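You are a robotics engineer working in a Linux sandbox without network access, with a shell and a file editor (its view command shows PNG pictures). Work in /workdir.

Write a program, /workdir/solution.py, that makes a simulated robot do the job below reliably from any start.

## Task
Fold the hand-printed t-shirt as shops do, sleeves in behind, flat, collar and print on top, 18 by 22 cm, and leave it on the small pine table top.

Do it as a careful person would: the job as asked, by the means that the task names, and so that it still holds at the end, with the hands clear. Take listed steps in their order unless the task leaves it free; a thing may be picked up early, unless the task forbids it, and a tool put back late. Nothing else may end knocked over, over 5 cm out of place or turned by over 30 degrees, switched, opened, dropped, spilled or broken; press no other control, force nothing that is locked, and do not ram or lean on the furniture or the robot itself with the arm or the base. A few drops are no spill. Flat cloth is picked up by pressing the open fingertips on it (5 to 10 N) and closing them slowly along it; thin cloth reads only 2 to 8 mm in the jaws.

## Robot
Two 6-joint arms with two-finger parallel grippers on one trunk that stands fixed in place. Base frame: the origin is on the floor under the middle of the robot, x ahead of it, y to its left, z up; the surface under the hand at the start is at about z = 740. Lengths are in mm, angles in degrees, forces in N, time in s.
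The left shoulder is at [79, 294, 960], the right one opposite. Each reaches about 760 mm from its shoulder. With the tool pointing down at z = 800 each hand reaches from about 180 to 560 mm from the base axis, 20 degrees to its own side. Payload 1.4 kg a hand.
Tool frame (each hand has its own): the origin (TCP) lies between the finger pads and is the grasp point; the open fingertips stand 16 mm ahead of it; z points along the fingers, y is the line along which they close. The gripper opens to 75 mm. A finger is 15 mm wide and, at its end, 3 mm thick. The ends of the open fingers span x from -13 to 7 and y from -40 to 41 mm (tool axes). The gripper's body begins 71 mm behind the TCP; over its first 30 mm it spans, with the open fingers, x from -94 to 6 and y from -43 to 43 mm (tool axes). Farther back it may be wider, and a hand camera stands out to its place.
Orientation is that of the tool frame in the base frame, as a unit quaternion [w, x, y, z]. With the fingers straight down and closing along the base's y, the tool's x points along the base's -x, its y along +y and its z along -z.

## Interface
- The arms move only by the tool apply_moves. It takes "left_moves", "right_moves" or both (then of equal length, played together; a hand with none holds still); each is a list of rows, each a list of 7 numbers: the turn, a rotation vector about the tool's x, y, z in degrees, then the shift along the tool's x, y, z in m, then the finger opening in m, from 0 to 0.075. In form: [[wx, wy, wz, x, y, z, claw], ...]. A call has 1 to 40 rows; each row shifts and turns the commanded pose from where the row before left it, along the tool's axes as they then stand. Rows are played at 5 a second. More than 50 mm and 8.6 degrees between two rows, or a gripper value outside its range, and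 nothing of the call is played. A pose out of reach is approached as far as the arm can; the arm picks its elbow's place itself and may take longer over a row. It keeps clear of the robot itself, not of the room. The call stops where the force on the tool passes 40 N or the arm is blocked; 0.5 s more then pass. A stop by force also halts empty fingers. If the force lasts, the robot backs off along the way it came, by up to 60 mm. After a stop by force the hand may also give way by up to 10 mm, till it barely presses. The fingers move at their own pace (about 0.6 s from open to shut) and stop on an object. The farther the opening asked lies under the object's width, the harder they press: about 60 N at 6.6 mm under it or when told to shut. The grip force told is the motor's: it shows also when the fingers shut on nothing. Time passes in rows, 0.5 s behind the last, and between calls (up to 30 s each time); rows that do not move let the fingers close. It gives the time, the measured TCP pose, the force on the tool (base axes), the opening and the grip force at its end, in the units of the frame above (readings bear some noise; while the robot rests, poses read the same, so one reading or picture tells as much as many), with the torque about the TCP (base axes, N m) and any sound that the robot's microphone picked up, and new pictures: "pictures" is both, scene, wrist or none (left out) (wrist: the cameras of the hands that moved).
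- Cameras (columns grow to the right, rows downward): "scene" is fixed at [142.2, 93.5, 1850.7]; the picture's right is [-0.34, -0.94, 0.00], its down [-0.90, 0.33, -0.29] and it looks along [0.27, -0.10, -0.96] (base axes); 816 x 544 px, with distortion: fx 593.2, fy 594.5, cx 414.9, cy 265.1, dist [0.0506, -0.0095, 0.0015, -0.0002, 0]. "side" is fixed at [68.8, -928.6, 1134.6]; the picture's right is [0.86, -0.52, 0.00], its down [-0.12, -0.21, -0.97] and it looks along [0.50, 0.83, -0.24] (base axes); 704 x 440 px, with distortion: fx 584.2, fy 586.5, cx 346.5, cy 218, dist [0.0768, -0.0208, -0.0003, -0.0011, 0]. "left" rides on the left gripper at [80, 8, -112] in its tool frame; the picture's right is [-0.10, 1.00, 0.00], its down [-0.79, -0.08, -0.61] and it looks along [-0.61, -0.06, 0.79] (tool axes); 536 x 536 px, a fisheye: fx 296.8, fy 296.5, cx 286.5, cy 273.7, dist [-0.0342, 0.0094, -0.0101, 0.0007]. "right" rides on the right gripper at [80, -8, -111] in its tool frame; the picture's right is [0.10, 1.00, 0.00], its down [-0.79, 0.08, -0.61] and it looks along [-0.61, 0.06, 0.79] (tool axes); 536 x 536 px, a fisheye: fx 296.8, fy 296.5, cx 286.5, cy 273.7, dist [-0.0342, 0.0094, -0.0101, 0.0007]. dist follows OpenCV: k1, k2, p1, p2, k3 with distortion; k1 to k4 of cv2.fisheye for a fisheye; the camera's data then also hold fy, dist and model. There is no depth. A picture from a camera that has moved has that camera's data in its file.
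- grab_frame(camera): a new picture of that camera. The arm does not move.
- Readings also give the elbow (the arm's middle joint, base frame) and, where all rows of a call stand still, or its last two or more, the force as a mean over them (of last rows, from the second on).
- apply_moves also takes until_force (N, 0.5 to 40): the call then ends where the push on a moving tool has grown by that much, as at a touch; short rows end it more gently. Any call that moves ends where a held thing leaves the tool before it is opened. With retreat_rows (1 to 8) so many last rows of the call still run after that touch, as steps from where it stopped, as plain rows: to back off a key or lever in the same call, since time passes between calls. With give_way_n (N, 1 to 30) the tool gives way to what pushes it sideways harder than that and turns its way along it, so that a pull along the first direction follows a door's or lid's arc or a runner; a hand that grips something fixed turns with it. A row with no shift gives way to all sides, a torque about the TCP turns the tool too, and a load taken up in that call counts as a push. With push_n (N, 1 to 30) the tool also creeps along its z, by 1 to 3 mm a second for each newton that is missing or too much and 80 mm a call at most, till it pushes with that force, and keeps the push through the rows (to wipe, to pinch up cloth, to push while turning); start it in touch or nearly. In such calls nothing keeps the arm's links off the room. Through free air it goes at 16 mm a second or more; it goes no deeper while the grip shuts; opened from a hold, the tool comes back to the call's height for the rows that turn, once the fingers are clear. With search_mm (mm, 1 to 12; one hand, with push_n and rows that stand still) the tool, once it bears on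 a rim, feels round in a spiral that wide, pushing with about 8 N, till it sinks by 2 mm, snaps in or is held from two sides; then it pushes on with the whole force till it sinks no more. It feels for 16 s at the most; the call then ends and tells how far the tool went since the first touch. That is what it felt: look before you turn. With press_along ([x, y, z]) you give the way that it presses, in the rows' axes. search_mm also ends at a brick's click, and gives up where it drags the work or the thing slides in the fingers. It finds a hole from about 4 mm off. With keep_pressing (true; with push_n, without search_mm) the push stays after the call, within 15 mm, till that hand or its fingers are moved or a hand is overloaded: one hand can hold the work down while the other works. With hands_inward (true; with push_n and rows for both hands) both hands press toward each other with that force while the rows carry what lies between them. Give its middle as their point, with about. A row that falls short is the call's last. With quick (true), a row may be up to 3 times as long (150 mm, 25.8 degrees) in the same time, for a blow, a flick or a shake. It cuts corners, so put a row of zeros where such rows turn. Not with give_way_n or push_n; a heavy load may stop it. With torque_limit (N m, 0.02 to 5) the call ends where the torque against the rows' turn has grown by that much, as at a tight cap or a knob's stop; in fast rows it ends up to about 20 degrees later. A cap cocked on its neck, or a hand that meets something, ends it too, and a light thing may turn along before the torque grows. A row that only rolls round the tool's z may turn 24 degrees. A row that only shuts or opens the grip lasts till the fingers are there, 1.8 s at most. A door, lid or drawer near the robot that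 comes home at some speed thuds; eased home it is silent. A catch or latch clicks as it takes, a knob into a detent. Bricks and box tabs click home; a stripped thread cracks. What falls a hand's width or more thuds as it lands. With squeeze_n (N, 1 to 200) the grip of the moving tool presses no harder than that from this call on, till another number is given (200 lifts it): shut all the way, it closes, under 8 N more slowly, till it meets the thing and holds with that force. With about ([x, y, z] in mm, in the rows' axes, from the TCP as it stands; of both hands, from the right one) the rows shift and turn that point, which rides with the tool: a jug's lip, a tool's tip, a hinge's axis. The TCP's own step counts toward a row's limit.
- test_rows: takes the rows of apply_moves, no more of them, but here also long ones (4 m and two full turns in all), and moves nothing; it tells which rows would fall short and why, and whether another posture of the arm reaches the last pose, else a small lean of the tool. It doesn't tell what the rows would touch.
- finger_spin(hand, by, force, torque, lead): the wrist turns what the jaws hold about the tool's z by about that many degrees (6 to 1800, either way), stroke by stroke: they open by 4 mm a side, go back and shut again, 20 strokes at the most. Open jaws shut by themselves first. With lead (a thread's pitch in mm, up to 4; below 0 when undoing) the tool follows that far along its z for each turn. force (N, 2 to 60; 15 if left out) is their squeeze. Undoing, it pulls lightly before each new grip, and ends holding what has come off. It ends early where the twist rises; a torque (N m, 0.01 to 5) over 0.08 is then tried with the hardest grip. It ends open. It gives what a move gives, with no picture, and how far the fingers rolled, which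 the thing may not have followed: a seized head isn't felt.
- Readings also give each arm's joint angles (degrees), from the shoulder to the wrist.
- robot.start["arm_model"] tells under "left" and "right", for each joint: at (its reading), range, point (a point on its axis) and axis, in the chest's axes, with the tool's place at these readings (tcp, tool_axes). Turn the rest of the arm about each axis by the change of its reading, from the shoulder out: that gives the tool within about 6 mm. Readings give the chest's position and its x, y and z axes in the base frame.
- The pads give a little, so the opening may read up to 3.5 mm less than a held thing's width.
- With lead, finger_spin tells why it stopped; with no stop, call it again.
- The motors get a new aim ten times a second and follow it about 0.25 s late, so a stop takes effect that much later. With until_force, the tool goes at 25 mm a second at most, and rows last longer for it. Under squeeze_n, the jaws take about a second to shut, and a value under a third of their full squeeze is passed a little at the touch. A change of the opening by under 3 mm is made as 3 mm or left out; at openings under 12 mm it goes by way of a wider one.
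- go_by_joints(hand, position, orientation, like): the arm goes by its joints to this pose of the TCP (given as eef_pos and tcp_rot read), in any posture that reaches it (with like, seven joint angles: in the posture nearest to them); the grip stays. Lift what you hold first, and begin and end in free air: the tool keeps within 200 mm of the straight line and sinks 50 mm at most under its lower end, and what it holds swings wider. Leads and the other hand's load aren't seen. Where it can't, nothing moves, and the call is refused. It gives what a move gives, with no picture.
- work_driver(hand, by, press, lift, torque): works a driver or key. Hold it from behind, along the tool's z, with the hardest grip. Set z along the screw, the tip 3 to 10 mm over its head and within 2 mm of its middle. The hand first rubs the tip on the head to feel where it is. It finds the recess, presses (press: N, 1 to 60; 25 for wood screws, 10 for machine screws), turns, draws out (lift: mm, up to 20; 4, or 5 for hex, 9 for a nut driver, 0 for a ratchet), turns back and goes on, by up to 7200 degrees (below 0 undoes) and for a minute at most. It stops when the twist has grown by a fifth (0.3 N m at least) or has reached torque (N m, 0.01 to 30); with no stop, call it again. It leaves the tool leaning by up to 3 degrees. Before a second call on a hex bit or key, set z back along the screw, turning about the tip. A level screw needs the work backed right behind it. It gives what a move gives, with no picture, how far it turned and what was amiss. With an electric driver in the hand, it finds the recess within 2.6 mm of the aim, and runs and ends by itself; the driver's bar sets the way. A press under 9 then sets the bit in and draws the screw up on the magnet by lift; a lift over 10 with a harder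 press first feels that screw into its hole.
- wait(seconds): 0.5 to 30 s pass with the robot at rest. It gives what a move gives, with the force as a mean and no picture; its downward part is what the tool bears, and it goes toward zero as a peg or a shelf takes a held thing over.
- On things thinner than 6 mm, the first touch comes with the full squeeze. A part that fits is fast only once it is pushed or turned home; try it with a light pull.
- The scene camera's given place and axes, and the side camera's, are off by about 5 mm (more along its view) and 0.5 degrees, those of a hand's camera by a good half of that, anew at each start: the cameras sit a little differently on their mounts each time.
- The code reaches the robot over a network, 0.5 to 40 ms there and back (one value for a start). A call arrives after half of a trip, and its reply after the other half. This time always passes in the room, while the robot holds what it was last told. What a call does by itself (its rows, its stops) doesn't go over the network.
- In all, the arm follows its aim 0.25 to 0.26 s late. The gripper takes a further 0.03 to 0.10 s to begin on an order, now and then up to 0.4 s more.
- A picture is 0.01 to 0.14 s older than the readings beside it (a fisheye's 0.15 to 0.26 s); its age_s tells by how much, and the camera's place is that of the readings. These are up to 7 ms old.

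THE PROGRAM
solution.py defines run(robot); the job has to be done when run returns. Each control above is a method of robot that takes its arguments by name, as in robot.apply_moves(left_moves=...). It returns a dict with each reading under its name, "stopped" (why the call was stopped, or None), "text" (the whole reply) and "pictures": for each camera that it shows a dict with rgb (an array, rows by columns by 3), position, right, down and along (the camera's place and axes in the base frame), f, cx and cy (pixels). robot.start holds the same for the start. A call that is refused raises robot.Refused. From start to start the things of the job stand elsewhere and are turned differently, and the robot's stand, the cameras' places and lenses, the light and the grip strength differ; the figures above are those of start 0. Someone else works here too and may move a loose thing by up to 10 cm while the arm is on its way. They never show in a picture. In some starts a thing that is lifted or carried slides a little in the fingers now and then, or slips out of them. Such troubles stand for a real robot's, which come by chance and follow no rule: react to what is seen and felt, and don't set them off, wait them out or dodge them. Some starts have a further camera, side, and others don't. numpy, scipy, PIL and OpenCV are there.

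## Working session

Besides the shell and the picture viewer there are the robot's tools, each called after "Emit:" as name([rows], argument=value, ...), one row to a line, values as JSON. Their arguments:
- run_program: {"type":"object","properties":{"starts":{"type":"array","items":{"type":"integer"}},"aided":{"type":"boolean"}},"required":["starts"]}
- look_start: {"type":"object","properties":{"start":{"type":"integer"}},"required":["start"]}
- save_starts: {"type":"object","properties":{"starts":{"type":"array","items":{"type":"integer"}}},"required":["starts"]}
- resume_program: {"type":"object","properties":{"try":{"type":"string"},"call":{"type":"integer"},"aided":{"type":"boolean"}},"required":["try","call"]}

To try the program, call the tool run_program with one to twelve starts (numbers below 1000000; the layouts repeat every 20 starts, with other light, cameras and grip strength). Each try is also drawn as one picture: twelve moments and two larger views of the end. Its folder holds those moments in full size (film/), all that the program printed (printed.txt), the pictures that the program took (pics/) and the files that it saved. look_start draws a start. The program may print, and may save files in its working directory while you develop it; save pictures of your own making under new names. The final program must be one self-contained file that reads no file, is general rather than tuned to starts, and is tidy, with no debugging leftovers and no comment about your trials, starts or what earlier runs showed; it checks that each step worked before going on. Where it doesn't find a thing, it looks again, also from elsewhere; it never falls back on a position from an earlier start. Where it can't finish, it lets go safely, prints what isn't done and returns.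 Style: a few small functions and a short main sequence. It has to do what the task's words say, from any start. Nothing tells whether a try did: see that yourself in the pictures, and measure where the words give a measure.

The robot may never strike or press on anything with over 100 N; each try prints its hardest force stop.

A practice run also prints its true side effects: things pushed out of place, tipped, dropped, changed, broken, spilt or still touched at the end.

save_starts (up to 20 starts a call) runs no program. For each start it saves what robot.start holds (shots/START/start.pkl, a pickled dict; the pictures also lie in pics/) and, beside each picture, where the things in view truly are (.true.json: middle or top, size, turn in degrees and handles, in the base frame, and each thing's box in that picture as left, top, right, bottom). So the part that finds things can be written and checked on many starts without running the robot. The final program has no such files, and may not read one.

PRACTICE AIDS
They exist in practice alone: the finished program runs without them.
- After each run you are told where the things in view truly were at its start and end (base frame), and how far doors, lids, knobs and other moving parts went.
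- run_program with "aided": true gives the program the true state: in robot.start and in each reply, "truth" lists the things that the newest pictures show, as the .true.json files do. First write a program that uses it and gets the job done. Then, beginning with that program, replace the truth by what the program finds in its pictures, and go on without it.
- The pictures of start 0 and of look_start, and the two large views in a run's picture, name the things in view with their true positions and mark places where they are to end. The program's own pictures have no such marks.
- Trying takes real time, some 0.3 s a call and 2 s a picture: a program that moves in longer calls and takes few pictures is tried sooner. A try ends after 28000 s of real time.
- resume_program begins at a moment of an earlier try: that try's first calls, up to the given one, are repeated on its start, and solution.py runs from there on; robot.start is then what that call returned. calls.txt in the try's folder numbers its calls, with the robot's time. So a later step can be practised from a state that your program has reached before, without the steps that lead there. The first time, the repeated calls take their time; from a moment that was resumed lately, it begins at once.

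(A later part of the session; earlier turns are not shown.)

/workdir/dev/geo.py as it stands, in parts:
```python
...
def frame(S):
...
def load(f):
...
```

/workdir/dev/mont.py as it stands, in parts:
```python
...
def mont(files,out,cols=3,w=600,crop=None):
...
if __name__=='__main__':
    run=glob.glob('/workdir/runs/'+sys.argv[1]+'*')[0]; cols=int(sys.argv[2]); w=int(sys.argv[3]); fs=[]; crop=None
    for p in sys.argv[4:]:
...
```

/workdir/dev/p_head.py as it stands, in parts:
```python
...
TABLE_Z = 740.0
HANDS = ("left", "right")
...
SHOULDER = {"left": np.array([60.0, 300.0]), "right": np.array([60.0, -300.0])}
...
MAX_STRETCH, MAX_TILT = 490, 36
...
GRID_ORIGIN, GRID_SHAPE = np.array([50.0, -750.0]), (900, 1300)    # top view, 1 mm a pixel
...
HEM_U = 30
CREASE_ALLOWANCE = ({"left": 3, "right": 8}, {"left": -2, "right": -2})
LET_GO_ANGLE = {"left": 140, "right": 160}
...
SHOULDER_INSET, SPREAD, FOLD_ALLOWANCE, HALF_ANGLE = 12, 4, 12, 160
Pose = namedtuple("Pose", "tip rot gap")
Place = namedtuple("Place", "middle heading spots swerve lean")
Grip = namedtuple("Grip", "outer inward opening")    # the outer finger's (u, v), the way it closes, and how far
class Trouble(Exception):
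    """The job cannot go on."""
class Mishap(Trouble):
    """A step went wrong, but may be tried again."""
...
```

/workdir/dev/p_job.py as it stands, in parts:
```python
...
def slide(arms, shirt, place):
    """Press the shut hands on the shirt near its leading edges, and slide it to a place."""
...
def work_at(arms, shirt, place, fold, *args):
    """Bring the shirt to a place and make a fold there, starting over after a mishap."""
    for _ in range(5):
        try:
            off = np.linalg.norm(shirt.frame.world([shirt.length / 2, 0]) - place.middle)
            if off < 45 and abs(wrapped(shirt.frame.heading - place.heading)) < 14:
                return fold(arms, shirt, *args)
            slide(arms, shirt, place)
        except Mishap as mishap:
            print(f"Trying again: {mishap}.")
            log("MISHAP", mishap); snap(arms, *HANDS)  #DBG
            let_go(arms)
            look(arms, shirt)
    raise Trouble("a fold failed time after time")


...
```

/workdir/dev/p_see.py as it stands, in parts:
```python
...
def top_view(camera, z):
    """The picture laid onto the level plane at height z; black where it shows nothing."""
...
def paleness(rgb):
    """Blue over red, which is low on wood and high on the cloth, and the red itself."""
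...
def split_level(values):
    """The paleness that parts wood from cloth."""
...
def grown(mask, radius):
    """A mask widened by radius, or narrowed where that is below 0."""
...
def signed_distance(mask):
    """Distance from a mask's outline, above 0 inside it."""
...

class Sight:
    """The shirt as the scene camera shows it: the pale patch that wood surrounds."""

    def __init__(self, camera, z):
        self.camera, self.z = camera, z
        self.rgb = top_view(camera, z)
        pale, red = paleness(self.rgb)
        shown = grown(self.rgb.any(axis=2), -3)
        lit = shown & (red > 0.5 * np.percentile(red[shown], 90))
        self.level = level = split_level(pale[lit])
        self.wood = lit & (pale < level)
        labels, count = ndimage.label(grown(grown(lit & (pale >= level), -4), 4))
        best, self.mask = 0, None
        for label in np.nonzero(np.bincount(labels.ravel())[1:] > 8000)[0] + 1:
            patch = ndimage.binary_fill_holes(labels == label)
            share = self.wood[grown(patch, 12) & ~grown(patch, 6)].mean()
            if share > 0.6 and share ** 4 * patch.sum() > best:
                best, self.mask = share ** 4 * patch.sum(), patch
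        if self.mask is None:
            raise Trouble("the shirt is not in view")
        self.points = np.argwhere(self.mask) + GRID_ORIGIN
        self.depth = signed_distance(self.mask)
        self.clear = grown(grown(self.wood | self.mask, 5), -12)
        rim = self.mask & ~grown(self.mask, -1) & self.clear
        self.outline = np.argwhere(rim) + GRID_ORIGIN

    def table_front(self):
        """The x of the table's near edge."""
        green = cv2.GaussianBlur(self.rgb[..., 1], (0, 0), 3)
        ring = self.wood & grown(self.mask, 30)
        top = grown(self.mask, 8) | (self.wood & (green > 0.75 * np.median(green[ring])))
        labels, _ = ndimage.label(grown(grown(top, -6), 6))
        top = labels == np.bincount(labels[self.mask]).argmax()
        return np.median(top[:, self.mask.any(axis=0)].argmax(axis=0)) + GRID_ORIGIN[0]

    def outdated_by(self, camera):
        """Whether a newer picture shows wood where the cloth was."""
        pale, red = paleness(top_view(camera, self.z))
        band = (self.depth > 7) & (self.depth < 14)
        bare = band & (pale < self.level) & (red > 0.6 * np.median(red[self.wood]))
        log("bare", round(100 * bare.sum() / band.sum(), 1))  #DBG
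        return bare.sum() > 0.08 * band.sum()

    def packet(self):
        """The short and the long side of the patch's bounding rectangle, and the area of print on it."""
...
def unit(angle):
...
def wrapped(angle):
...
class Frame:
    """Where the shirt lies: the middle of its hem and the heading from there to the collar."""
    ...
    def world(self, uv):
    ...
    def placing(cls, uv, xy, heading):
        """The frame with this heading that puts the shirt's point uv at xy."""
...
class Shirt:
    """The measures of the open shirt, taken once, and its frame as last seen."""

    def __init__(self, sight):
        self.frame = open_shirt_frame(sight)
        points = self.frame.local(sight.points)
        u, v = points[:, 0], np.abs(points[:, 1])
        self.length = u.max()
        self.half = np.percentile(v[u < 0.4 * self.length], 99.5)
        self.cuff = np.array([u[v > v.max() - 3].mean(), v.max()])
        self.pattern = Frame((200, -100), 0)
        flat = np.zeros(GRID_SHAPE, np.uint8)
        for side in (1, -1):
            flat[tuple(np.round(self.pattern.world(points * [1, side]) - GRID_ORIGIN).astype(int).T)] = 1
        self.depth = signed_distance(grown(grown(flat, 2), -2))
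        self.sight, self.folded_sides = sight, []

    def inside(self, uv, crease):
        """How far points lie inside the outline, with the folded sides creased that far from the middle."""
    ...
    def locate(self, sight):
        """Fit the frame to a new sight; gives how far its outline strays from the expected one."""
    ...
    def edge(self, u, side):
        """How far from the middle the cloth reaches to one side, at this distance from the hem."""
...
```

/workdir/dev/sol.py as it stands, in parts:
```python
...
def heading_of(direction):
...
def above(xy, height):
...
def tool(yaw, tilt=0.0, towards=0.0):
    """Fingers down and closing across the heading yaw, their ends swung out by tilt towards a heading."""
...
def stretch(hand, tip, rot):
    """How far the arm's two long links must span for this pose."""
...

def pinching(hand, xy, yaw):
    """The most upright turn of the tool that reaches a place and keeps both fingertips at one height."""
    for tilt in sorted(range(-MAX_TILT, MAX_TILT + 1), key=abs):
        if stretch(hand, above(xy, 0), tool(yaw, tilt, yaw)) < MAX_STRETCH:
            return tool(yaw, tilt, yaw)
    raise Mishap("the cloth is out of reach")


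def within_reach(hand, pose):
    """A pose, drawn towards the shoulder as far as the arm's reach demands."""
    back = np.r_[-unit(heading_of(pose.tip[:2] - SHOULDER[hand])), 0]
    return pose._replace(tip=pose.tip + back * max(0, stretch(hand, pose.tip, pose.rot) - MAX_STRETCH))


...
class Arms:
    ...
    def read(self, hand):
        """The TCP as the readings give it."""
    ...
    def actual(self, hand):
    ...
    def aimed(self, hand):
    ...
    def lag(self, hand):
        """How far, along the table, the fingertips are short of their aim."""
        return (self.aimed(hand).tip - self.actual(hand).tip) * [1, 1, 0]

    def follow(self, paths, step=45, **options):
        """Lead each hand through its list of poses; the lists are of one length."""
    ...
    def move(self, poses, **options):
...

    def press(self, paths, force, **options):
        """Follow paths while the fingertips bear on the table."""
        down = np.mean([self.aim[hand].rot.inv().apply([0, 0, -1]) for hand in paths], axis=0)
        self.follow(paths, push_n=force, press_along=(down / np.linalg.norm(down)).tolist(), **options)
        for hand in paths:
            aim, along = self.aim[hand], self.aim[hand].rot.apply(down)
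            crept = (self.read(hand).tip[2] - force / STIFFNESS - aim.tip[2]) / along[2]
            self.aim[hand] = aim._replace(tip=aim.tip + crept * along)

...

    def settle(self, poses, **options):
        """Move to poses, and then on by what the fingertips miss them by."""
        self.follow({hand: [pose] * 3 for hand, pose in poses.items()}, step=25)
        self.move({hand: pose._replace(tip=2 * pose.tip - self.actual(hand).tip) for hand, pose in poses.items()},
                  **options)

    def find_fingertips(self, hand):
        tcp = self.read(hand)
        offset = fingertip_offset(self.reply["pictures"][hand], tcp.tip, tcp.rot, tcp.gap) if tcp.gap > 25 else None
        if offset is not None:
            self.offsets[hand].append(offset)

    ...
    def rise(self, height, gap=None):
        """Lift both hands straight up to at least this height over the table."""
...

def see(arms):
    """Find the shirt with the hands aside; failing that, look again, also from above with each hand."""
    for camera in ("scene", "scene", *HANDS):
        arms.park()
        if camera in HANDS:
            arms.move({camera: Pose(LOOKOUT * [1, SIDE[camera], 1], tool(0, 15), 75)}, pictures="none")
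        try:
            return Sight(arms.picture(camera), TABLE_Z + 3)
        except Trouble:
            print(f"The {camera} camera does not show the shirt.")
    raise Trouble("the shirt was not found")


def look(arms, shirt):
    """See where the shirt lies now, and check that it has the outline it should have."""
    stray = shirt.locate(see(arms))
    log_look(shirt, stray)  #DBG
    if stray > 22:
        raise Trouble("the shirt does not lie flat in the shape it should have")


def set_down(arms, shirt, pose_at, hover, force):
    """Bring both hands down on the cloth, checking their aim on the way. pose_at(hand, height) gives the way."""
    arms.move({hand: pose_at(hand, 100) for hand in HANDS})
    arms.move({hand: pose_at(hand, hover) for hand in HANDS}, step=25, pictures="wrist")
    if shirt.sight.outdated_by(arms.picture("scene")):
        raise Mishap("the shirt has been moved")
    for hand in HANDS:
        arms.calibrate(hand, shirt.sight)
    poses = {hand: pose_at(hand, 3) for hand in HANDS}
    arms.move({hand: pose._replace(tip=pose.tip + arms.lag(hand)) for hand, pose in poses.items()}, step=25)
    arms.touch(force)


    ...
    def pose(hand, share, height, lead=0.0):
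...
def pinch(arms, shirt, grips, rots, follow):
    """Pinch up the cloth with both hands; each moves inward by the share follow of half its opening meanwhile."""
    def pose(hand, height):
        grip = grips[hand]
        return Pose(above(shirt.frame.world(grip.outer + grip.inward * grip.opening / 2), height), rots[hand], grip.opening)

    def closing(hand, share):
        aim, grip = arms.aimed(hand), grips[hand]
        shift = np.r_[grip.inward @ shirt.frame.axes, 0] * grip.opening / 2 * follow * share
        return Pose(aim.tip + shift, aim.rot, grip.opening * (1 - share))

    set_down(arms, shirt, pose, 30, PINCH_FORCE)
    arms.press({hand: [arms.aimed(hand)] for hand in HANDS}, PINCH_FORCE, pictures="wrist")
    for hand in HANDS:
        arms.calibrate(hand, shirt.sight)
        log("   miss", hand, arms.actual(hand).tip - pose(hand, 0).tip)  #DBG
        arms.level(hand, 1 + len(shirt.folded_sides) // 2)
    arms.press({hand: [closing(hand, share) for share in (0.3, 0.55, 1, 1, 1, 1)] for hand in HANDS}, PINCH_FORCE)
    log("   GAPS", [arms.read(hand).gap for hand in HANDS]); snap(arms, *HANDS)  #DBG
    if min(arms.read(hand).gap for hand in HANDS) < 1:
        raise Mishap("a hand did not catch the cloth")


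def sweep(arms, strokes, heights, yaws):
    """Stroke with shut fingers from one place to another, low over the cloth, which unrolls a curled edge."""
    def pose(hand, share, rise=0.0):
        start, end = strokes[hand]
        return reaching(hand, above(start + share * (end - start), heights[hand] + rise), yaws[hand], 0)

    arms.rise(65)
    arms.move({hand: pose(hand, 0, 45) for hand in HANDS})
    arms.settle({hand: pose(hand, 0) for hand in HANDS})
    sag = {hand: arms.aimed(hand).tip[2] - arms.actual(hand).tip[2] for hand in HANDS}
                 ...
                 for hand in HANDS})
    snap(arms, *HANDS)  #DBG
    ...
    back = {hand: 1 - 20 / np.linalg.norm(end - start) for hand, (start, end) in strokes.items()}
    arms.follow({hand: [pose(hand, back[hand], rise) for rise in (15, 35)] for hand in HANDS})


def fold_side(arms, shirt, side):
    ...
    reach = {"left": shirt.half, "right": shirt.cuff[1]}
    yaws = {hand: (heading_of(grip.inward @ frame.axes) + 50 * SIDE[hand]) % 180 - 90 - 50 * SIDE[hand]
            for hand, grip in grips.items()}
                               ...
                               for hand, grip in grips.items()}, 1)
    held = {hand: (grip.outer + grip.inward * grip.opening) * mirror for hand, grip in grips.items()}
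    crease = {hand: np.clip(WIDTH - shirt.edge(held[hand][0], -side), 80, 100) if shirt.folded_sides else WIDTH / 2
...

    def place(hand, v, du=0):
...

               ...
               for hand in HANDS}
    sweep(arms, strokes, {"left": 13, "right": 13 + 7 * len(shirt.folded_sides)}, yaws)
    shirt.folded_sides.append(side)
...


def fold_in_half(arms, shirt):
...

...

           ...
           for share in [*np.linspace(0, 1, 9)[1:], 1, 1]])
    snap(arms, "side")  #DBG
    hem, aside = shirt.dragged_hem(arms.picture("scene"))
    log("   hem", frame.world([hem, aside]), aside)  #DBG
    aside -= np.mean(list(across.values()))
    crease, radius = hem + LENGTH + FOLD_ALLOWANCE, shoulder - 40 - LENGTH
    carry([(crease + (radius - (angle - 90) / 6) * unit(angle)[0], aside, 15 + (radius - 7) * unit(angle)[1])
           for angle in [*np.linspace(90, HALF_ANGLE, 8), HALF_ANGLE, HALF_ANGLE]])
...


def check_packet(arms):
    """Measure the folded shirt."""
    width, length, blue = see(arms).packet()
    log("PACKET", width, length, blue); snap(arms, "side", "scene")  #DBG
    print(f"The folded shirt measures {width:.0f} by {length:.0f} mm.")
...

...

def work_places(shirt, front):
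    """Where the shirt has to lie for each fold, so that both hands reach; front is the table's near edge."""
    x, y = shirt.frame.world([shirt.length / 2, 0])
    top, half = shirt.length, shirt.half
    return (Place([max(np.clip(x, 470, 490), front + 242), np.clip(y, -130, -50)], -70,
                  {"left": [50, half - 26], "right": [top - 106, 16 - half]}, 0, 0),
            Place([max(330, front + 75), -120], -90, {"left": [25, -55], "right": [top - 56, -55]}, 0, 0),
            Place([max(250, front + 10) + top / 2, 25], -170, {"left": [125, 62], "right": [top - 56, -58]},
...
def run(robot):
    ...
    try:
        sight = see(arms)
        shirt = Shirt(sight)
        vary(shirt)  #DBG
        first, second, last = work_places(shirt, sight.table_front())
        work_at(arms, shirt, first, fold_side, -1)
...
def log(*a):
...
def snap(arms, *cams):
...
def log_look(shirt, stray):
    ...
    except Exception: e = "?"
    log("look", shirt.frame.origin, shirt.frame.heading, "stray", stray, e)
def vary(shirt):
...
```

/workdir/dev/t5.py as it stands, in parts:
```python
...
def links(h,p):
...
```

View /workdir/dev/a.png

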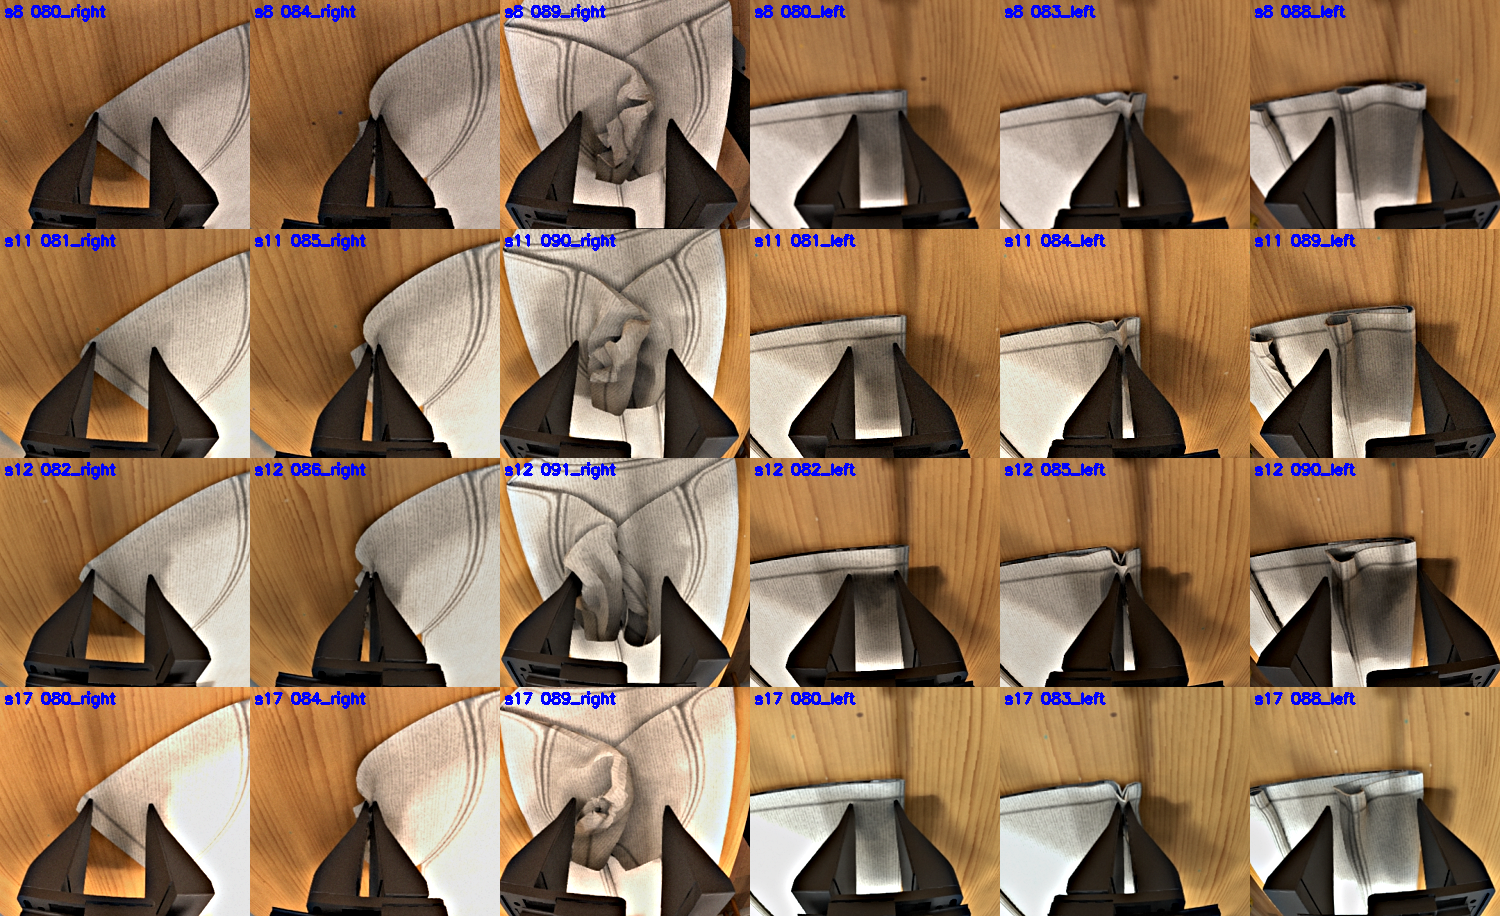

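```bash
cd /workdir; python3 - <<'E'
s=open('dev/p_see.py').read()
a=s.index("class Sight:"); b=s.index("    def outdated_by")
s=s[:a]+'''class Sight:
    """The shirt as a camera shows it: the pale patch that wood surrounds, on the table top if that is known."""

    def __init__(self, camera, z, table=True):
        self.z, self.rgb = z, top_view(camera, z)
        pale, red = paleness(self.rgb)
        shown = grown(self.rgb.any(axis=2), -3)
        lit = shown & (red > 0.5 * np.percentile(red[shown], 90))
        self.level = split_level(pale[lit])
        self.wood = lit & table & (pale < self.level)
        labels, _ = ndimage.label(grown(grown(lit & table & (pale >= self.level), -4), 4))
        best, self.mask = 0, None
        for label in np.nonzero(np.bincount(labels.ravel())[1:] > 8000)[0] + 1:
            patch = ndimage.binary_fill_holes(labels == label)
            share = self.wood[grown(patch, 12) & ~grown(patch, 6) & table].mean()
            if share > 0.6 and share ** 4 * patch.sum() > best:
                best, self.mask = share ** 4 * patch.sum(), patch
        if self.mask is None:
            raise Trouble("the shirt is not in view")
        self.points = np.argwhere(self.mask) + GRID_ORIGIN
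        self.depth = signed_distance(self.mask)
        self.clear = grown(grown(self.wood | self.mask, 5), -12)
        self.outline = np.argwhere(self.mask & ~grown(self.mask, -1) & self.clear) + GRID_ORIGIN

    def table(self):
        """The table top that the shirt lies on, as a mask, and the x of its near edge."""
        green = cv2.GaussianBlur(self.rgb[..., 1], (0, 0), 3)
        ring = self.wood & grown(self.mask, 30)
        top = grown(self.mask, 8) | (self.wood & (green > 0.75 * np.median(green[ring])))
        labels, _ = ndimage.label(grown(grown(top, -6), 6))
        top = labels == np.bincount(labels[self.mask]).argmax()
        columns = top[:, self.mask.any(axis=0)]
        near, far = np.median(columns.argmax(axis=0)), len(top) - np.percentile(columns[::-1].argmax(axis=0), 25)
        top[:], top[int(near) + 3:int(far) - 3] = False, True
        return top, near + GRID_ORIGIN[0]

'''+s[b:]
s=s.replace('''        self.sight, self.folded_sides = sight, []
''','''        self.sight, self.folded_sides = sight, []
        self.table, self.table_front = sight.table()
''').replace('"""The measures of the open shirt, taken once, and its frame as last seen."""','"""The measures of the open shirt and its table, taken once, and its frame as last seen."""')
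open('dev/p_see.py','w').write(s)

s=open('dev/p_move.py').read()
s=s.replace('''        """How far, along the table, the fingertips are short of their aim."""
        return (self.aimed(hand).tip - self.actual(hand).tip) * [1, 1, 0]''','''        """How far the fingertips are short of their aim."""
        return self.aimed(hand).tip - self.actual(hand).tip''')
a=s.index("    def settle("); b=s.index("    def find_fingertips")
s=s[:a]+s[b:]
s=s.replace('''    def press(self''','''    def steer(self, paths):
        """Follow paths, leading each hand by as much as it lags now."""
        self.follow({hand: [pose._replace(tip=pose.tip + self.lag(hand)) for pose in poses]
                     for hand, poses in paths.items()}, step=25)

    def press(self''')
a=s.index("def pinching("); b=s.index("def within_reach")
s=s[:a]+'''def pinching(hand, xy, closing):
    """The yaw, and the most upright turn with both fingertips at one height, to close along a heading at a place."""
    outward = heading_of(xy - SHOULDER[hand])
    yaw = outward + (closing - outward) % 180 - 90
    for tilt in range(MAX_TILT + 1):
        if stretch(hand, above(xy, 0), tool(yaw, tilt, yaw)) < MAX_STRETCH:
            return yaw, tool(yaw, tilt, yaw)
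    raise Mishap("the cloth is out of reach")


'''+s[b:]
open('dev/p_move.py','w').write(s)

s=open('dev/p_job.py').read()
s=s.replace("def see(arms):","def see(arms, table=True):").replace("TABLE_Z + 3)\n        except","TABLE_Z + 3, table)\n        except").replace("shirt.locate(see(arms))","shirt.locate(see(arms, shirt.table))")
s=s.replace('''    poses = {hand: pose_at(hand, 3) for hand in HANDS}
    arms.move({hand: pose._replace(tip=pose.tip + arms.lag(hand)) for hand, pose in poses.items()}, step=25)
''','''    arms.steer({hand: [pose_at(hand, 0)] for hand in HANDS})
''')
a=s.index("    arms.rise(65)"); b=s.index("    snap(arms, *HANDS)  #DBG\n    # Backing")
s=s[:a]+'''    arms.rise(max(heights.values()) + 50)
    arms.follow({hand: [pose(hand, 0, rise) for rise in (55, 30, 30)] for hand in HANDS})
    for way in ([(0, 10), (0, 10)], [(0, 0), (0, 0)], [(0.15, 0), (0.3, 0)], [(0.45, 0), (0.6, 0)], [(0.8, 0), (1, 0), (1, 0)]):
        arms.steer({hand: [pose(hand, *point) for point in way] for hand in HANDS})
        log("   sweepz", np.array([arms.actual(hand).tip[2] - TABLE_Z for hand in HANDS]))  #DBG
'''+s[b:]
s=s.replace("    arms.follow({hand: [pose(hand, back[hand], rise) for rise in (15, 35)] for hand in HANDS})","    arms.steer({hand: [pose(hand, back[hand], rise) for rise in (10, 35)] for hand in HANDS})")
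a=s.index("    yaws = {hand: (heading_of"); b=s.index("    held = {")
s=s[:a]+'''    yaws, rots = {}, {}
    for hand, grip in grips.items():
        yaws[hand], rots[hand] = pinching(hand, frame.world(grip.outer + grip.inward * grip.opening / 2),
                                          heading_of(grip.inward @ frame.axes))
    pinch(arms, shirt, grips, rots, 1)
'''+s[b:]
s=s.replace('''{"left": 13, "right": 13 + 7 * len(shirt.folded_sides)}, yaws)''','''SWEEP_HEIGHT[len(shirt.folded_sides)], yaws)''')
s=s.replace('''    snap(arms, "side")  #DBG
    arms.follow({hand: [arms.aimed(hand)._replace(gap=65)] * 3 for hand in HANDS})
''','''    snap(arms, "side")  #DBG
    arms.follow({hand: [arms.aimed(hand)._replace(gap=65)] * 3 for hand in HANDS})
    snap(arms, "side", *HANDS)  #DBG
    strokes = {hand: [frame.world([hem + u, 0.7 * across[hand] + aside]) for u in (150, 10)] for hand in HANDS}
    sweep(arms, strokes, dict.fromkeys(HANDS, TOP_SWEEP), dict.fromkeys(HANDS, frame.heading + 180))
''')
s=s.replace("def check_packet(arms):","def check_packet(arms, shirt):").replace("see(arms).packet()","(sight := see(arms, shirt.table)).packet()").replace("check_packet(arms)\n","check_packet(arms, shirt)\n").replace('log("PACKET", width, length, blue);','log("PACKET", width, length, blue); save_view(sight, shirt, "end");')
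s=s.replace('''def work_places(shirt, front):
    """Where the shirt has to lie for each fold, so that both hands reach; front is the table's near edge."""''','''def work_places(shirt):
    """Where the shirt has to lie for each fold, so that both hands reach."""''').replace("top, half = shirt.length, shirt.half","top, half, front = shirt.length, shirt.half, shirt.table_front")
s=s.replace("max(330, front + 75)","max(345, front + 88)").replace("np.clip(x, 470, 490)","np.clip(x, 465, 490)")
s=s.replace('''        sight = see(arms)
        shirt = Shirt(sight)
''','''        shirt = Shirt(see(arms))
''').replace("work_places(shirt, sight.table_front())","work_places(shirt)")
open('dev/p_job.py','w').write(s)
s=open('dev/p_head.py').read()
s=s.replace('{"left": -2, "right": -2})','{"left": -7, "right": -2})\nSWEEP_HEIGHT = ({"left": 10, "right": 14}, {"left": 10, "right": 22})\nTOP_SWEEP = 38')
open('dev/p_head.py','w').write(s)
s=open('dev/p_dbg.py').read()
s=s.replace('''    log("look", shirt''','''    save_view(shirt.sight, shirt, "%d_%d" % (len(shirt.folded_sides), round(abs(shirt.frame.heading + 70) / 20)) if shirt.frame.heading > -130 else "turned")
    log("look", shirt''')
s+='''
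def save_view(sight, shirt, tag):
    F = shirt.frame if tag != "end" else Frame.placing([225, 0], sight.points.mean(axis=0), shirt.frame.heading + 180)
    uv = np.moveaxis(np.mgrid[480:-30:-1, 290:-290:-1], 0, -1)
    p = (F.world(uv) - GRID_ORIGIN).astype(np.float32)
    cv2.imwrite("view_%s.png" % tag, cv2.remap(sight.rgb[..., ::-1].copy(), p[..., 1], p[..., 0], cv2.INTER_LINEAR))
'''
open('dev/p_dbg.py','w').write(s)
E
cat > dev/views.py <<'E'
import sys,glob,cv2,numpy as np,os
sys.path.insert(0,'/workdir/dev')
from mont import mont
# usage: views.py RUN tag[,tag] cols width [halfwidth halflength]
run,tags,cols,w=sys.argv[1:5]; hw=int(sys.argv[5]) if len(sys.argv)>5 else 130; hl=int(sys.argv[6]) if len(sys.argv)>6 else 255; ims=[]
for t in tags.split(','):
  for d in sorted(sum([glob.glob('/workdir/runs/'+r+'*') for r in run.split(',')],[]),key=lambda s:(s.split('/')[-1][:3],int(s.split('start')[-1]))):
    f=sorted(glob.glob(d+'/view_'+t+'*.png'))
    im=cv2.imread(f[0] if t[0]=='1' else f[-1]) if f else np.zeros((510,580,3),np.uint8)
    im=im[255-hl:255+hl,290-hw:290+hw]; im=cv2.resize(im,(int(w),int(int(w)*hl/hw)),interpolation=cv2.INTER_CUBIC)
    g=cv2.GaussianBlur(im,(0,0),7); im=cv2.addWeighted(im,2.2,g,-1.35,0)
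    cv2.putText(im,d.split('start')[-1],(3,15),0,0.55,(255,0,0),2); ims.append(im)
mont(ims,'/workdir/dev/a.png',int(cols),int(w))
E
python3 - <<'E'
V={}
L=[2,8,9,19,14,15,17,11,12,13,16,18]
for i,k in enumerate(L):
    h=(8,11,14)[i%3]; s1=(11,15,19)[(i//3+i)%3]; s2=(18,22,26)[(2*(i//3)+i)%3]
    V[k]=dict(SWEEP_HEIGHT=({"left":h,"right":s1},{"left":h,"right":s2}),SPREAD=(4,9)[i%2],TOP_SWEEP=(34,40)[i//2%2])
    print(k,h,s1,s2,V[k]['SPREAD'],V[k]['TOP_SWEEP'],end=' | ')
open('/workdir/dev/variants.txt','w').write(str(V))
E
python3 dev/build.py; cat > dev/t7.py <<'E'
import sys,glob; sys.path.insert(0,'/workdir/dev')
import geo, sol, numpy as np, t5
from sol import *
sol.log=lambda *a:None
for s in (9,19,11):
    fs=sorted(glob.glob(f'/workdir/runs/014_start{s}/pics/*_scene.png'))
    sh=Shirt(Sight(geo.load(fs[1][:-4]),743)); print(s,sh.table_front,sh.table.any(axis=1).sum(),end=' ')
    sh.frame=Frame((0,0),-70 if s!=11 else -90); sh.folded_sides=[-1,1] if s==11 else []
    print(sh.locate(Sight(geo.load(fs[-1 if s!=9 else 3][:-4]),743,sh.table)))
# joint margins of the flap pinches and of the way from the park
for side,mids,heads in ((-1,[(465,-50),(465,-130),(520,-160),(440,-20)],(-80,-68,-58)),(1,[(345,-120),(375,-120),(355,-90),(355,-150)],(-98,-90,-82))):
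  for mid in mids:
    o=[]
    for hd in heads:
        F=Frame.placing([225,0],mid,hd); m=np.array([1,side])
        for h,g in (("left",Grip([30,161]*m,[0,-1]*m,30)),("right",Grip((np.array([344,261])-14*unit(76))*m,-unit(76)*m,40))):
            xy=F.world(g.outer+g.inward*g.opening/2)
            try: yaw,rot=pinching(h,xy,heading_of(g.inward@F.axes))
            except Mishap: o.append('--'); continue
            c=max(t5.links(h,Pose(above(xy,z),rot,0))[1] for z in (0,100))
            o.append('%d/%d%s'%(yaw,np.degrees(np.arccos(-rot.apply([0,0,1])[2])),'!' if c>1 else ''))
    print(side,mid,o)
E
python3 dev/t7.py
```

```text
2 8 11 18 4 34 | 8 11 15 22 9 34 | 9 14 19 26 4 40 | 19 8 15 26 9 40 | 14 11 19 18 4 34 | 15 14 11 22 9 34 | 17 8 19 22 4 40 | 11 11 11 26 9 40 | 12 14 15 18 4 34 | 13 8 11 18 9 34 | 16 11 15 22 4 40 | 18 14 19 26 9 40 | 9 168.0 558 3.5504154163512833
19 181.0 555 4.33222302854961
11 174.0 611 9.162672711734908/workdir/dev/t7.py:21: RuntimeWarning: invalid value encountered in arccos
  o.append('%d/%d%s'%(yaw,np.degrees(np.arccos(-rot.apply([0,0,1])[2])),'!' if c>1 else ''))
Traceback (most recent call last):
  File "/workdir/dev/t7.py", line 21, in <module>
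    o.append('%d/%d%s'%(yaw,np.degrees(np.arccos(-rot.apply([0,0,1])[2])),'!' if c>1 else ''))
             ~~~~~~~~~^~~~~~~~~~~~~~~~~~~~~~~~~~~~~~~~~~~~~~~~~~~~~~~~~~~~~~~~~~~~~~~~~~~~~~~
ValueError: cannot convert float NaN to integer
```

```bash
cd /workdir; sed -i 's/np.arccos(-rot.apply(\[0,0,1\])\[2\])/np.arccos(min(1,-rot.apply([0,0,1])[2]))/' dev/t7.py; python3 dev/t7.py | tail -8
```

```text
-1 (465, -50) ['-80/0', '114/0', '-68/0', '-54/0', '-57/0', '-44/0']
-1 (465, -130) ['-80/0', '-66/0', '-68/0', '-54/0', '-57/0', '-44/0']
-1 (520, -160) ['-80/0', '-66/0', '-68/0', '-54/0', '-57/0', '-44/0']
-1 (440, -20) ['-80/0', '114/0', '-68/0', '-54/0', '-58/0', '-44/0']
1 (345, -120) ['-98/16', '68/3', '-90/0', '76/15', '-82/0', '--']
1 (375, -120) ['--', '68/18', '-90/11', '--', '-82/0', '--']
1 (355, -90) ['-98/15', '68/9', '-90/0', '76/22', '-81/0', '--']
1 (355, -150) ['-98/33', '68/7', '-90/9', '76/21', '-82/0', '--']
```

```bash
cd /workdir; python3 - <<'E'
s=open('dev/p_job.py').read()
a=s.index("    for _ in range(5):"); b=s.index("        except Mishap")
s=s[:a]+'''    for _ in range(4):
        try:
            off = np.linalg.norm(shirt.frame.world([shirt.length / 2, 0]) - place.middle)
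            if off > 20 or abs(wrapped(shirt.frame.heading - place.heading)) > 6:
                slide(arms, shirt, place)
            return fold(arms, shirt, *args)
'''+s[b:]
s=s.replace("Place([max(345, front + 88), -120], -90,","Place([max(335, front + 80), -115], -91,")
open('dev/p_job.py','w').write(s)
s=open('dev/p_move.py').read().replace("tool(yaw, tilt, yaw)) < MAX_STRETCH:","tool(yaw, tilt, yaw)) < MAX_STRETCH + 10:"); open('dev/p_move.py','w').write(s)
E
python3 dev/build.py; sed -i 's/(1,\[(345,-120),(375,-120),(355,-90),(355,-150)\],(-98,-90,-82))/(1,[(335,-115),(348,-115),(360,-115)],(-96,-91,-86))/' dev/t7.py; python3 dev/t7.py | tail -3
```

```text
1 (335, -115) ['-95/0', '70/0', '-91/0', '75/2', '-86/0', '80/8']
1 (348, -115) ['-95/5', '70/2', '-91/0', '75/9', '-86/0', '80/17']
1 (360, -115) ['-95/11', '70/9', '-91/0', '75/16', '-86/0', '80/28']
```

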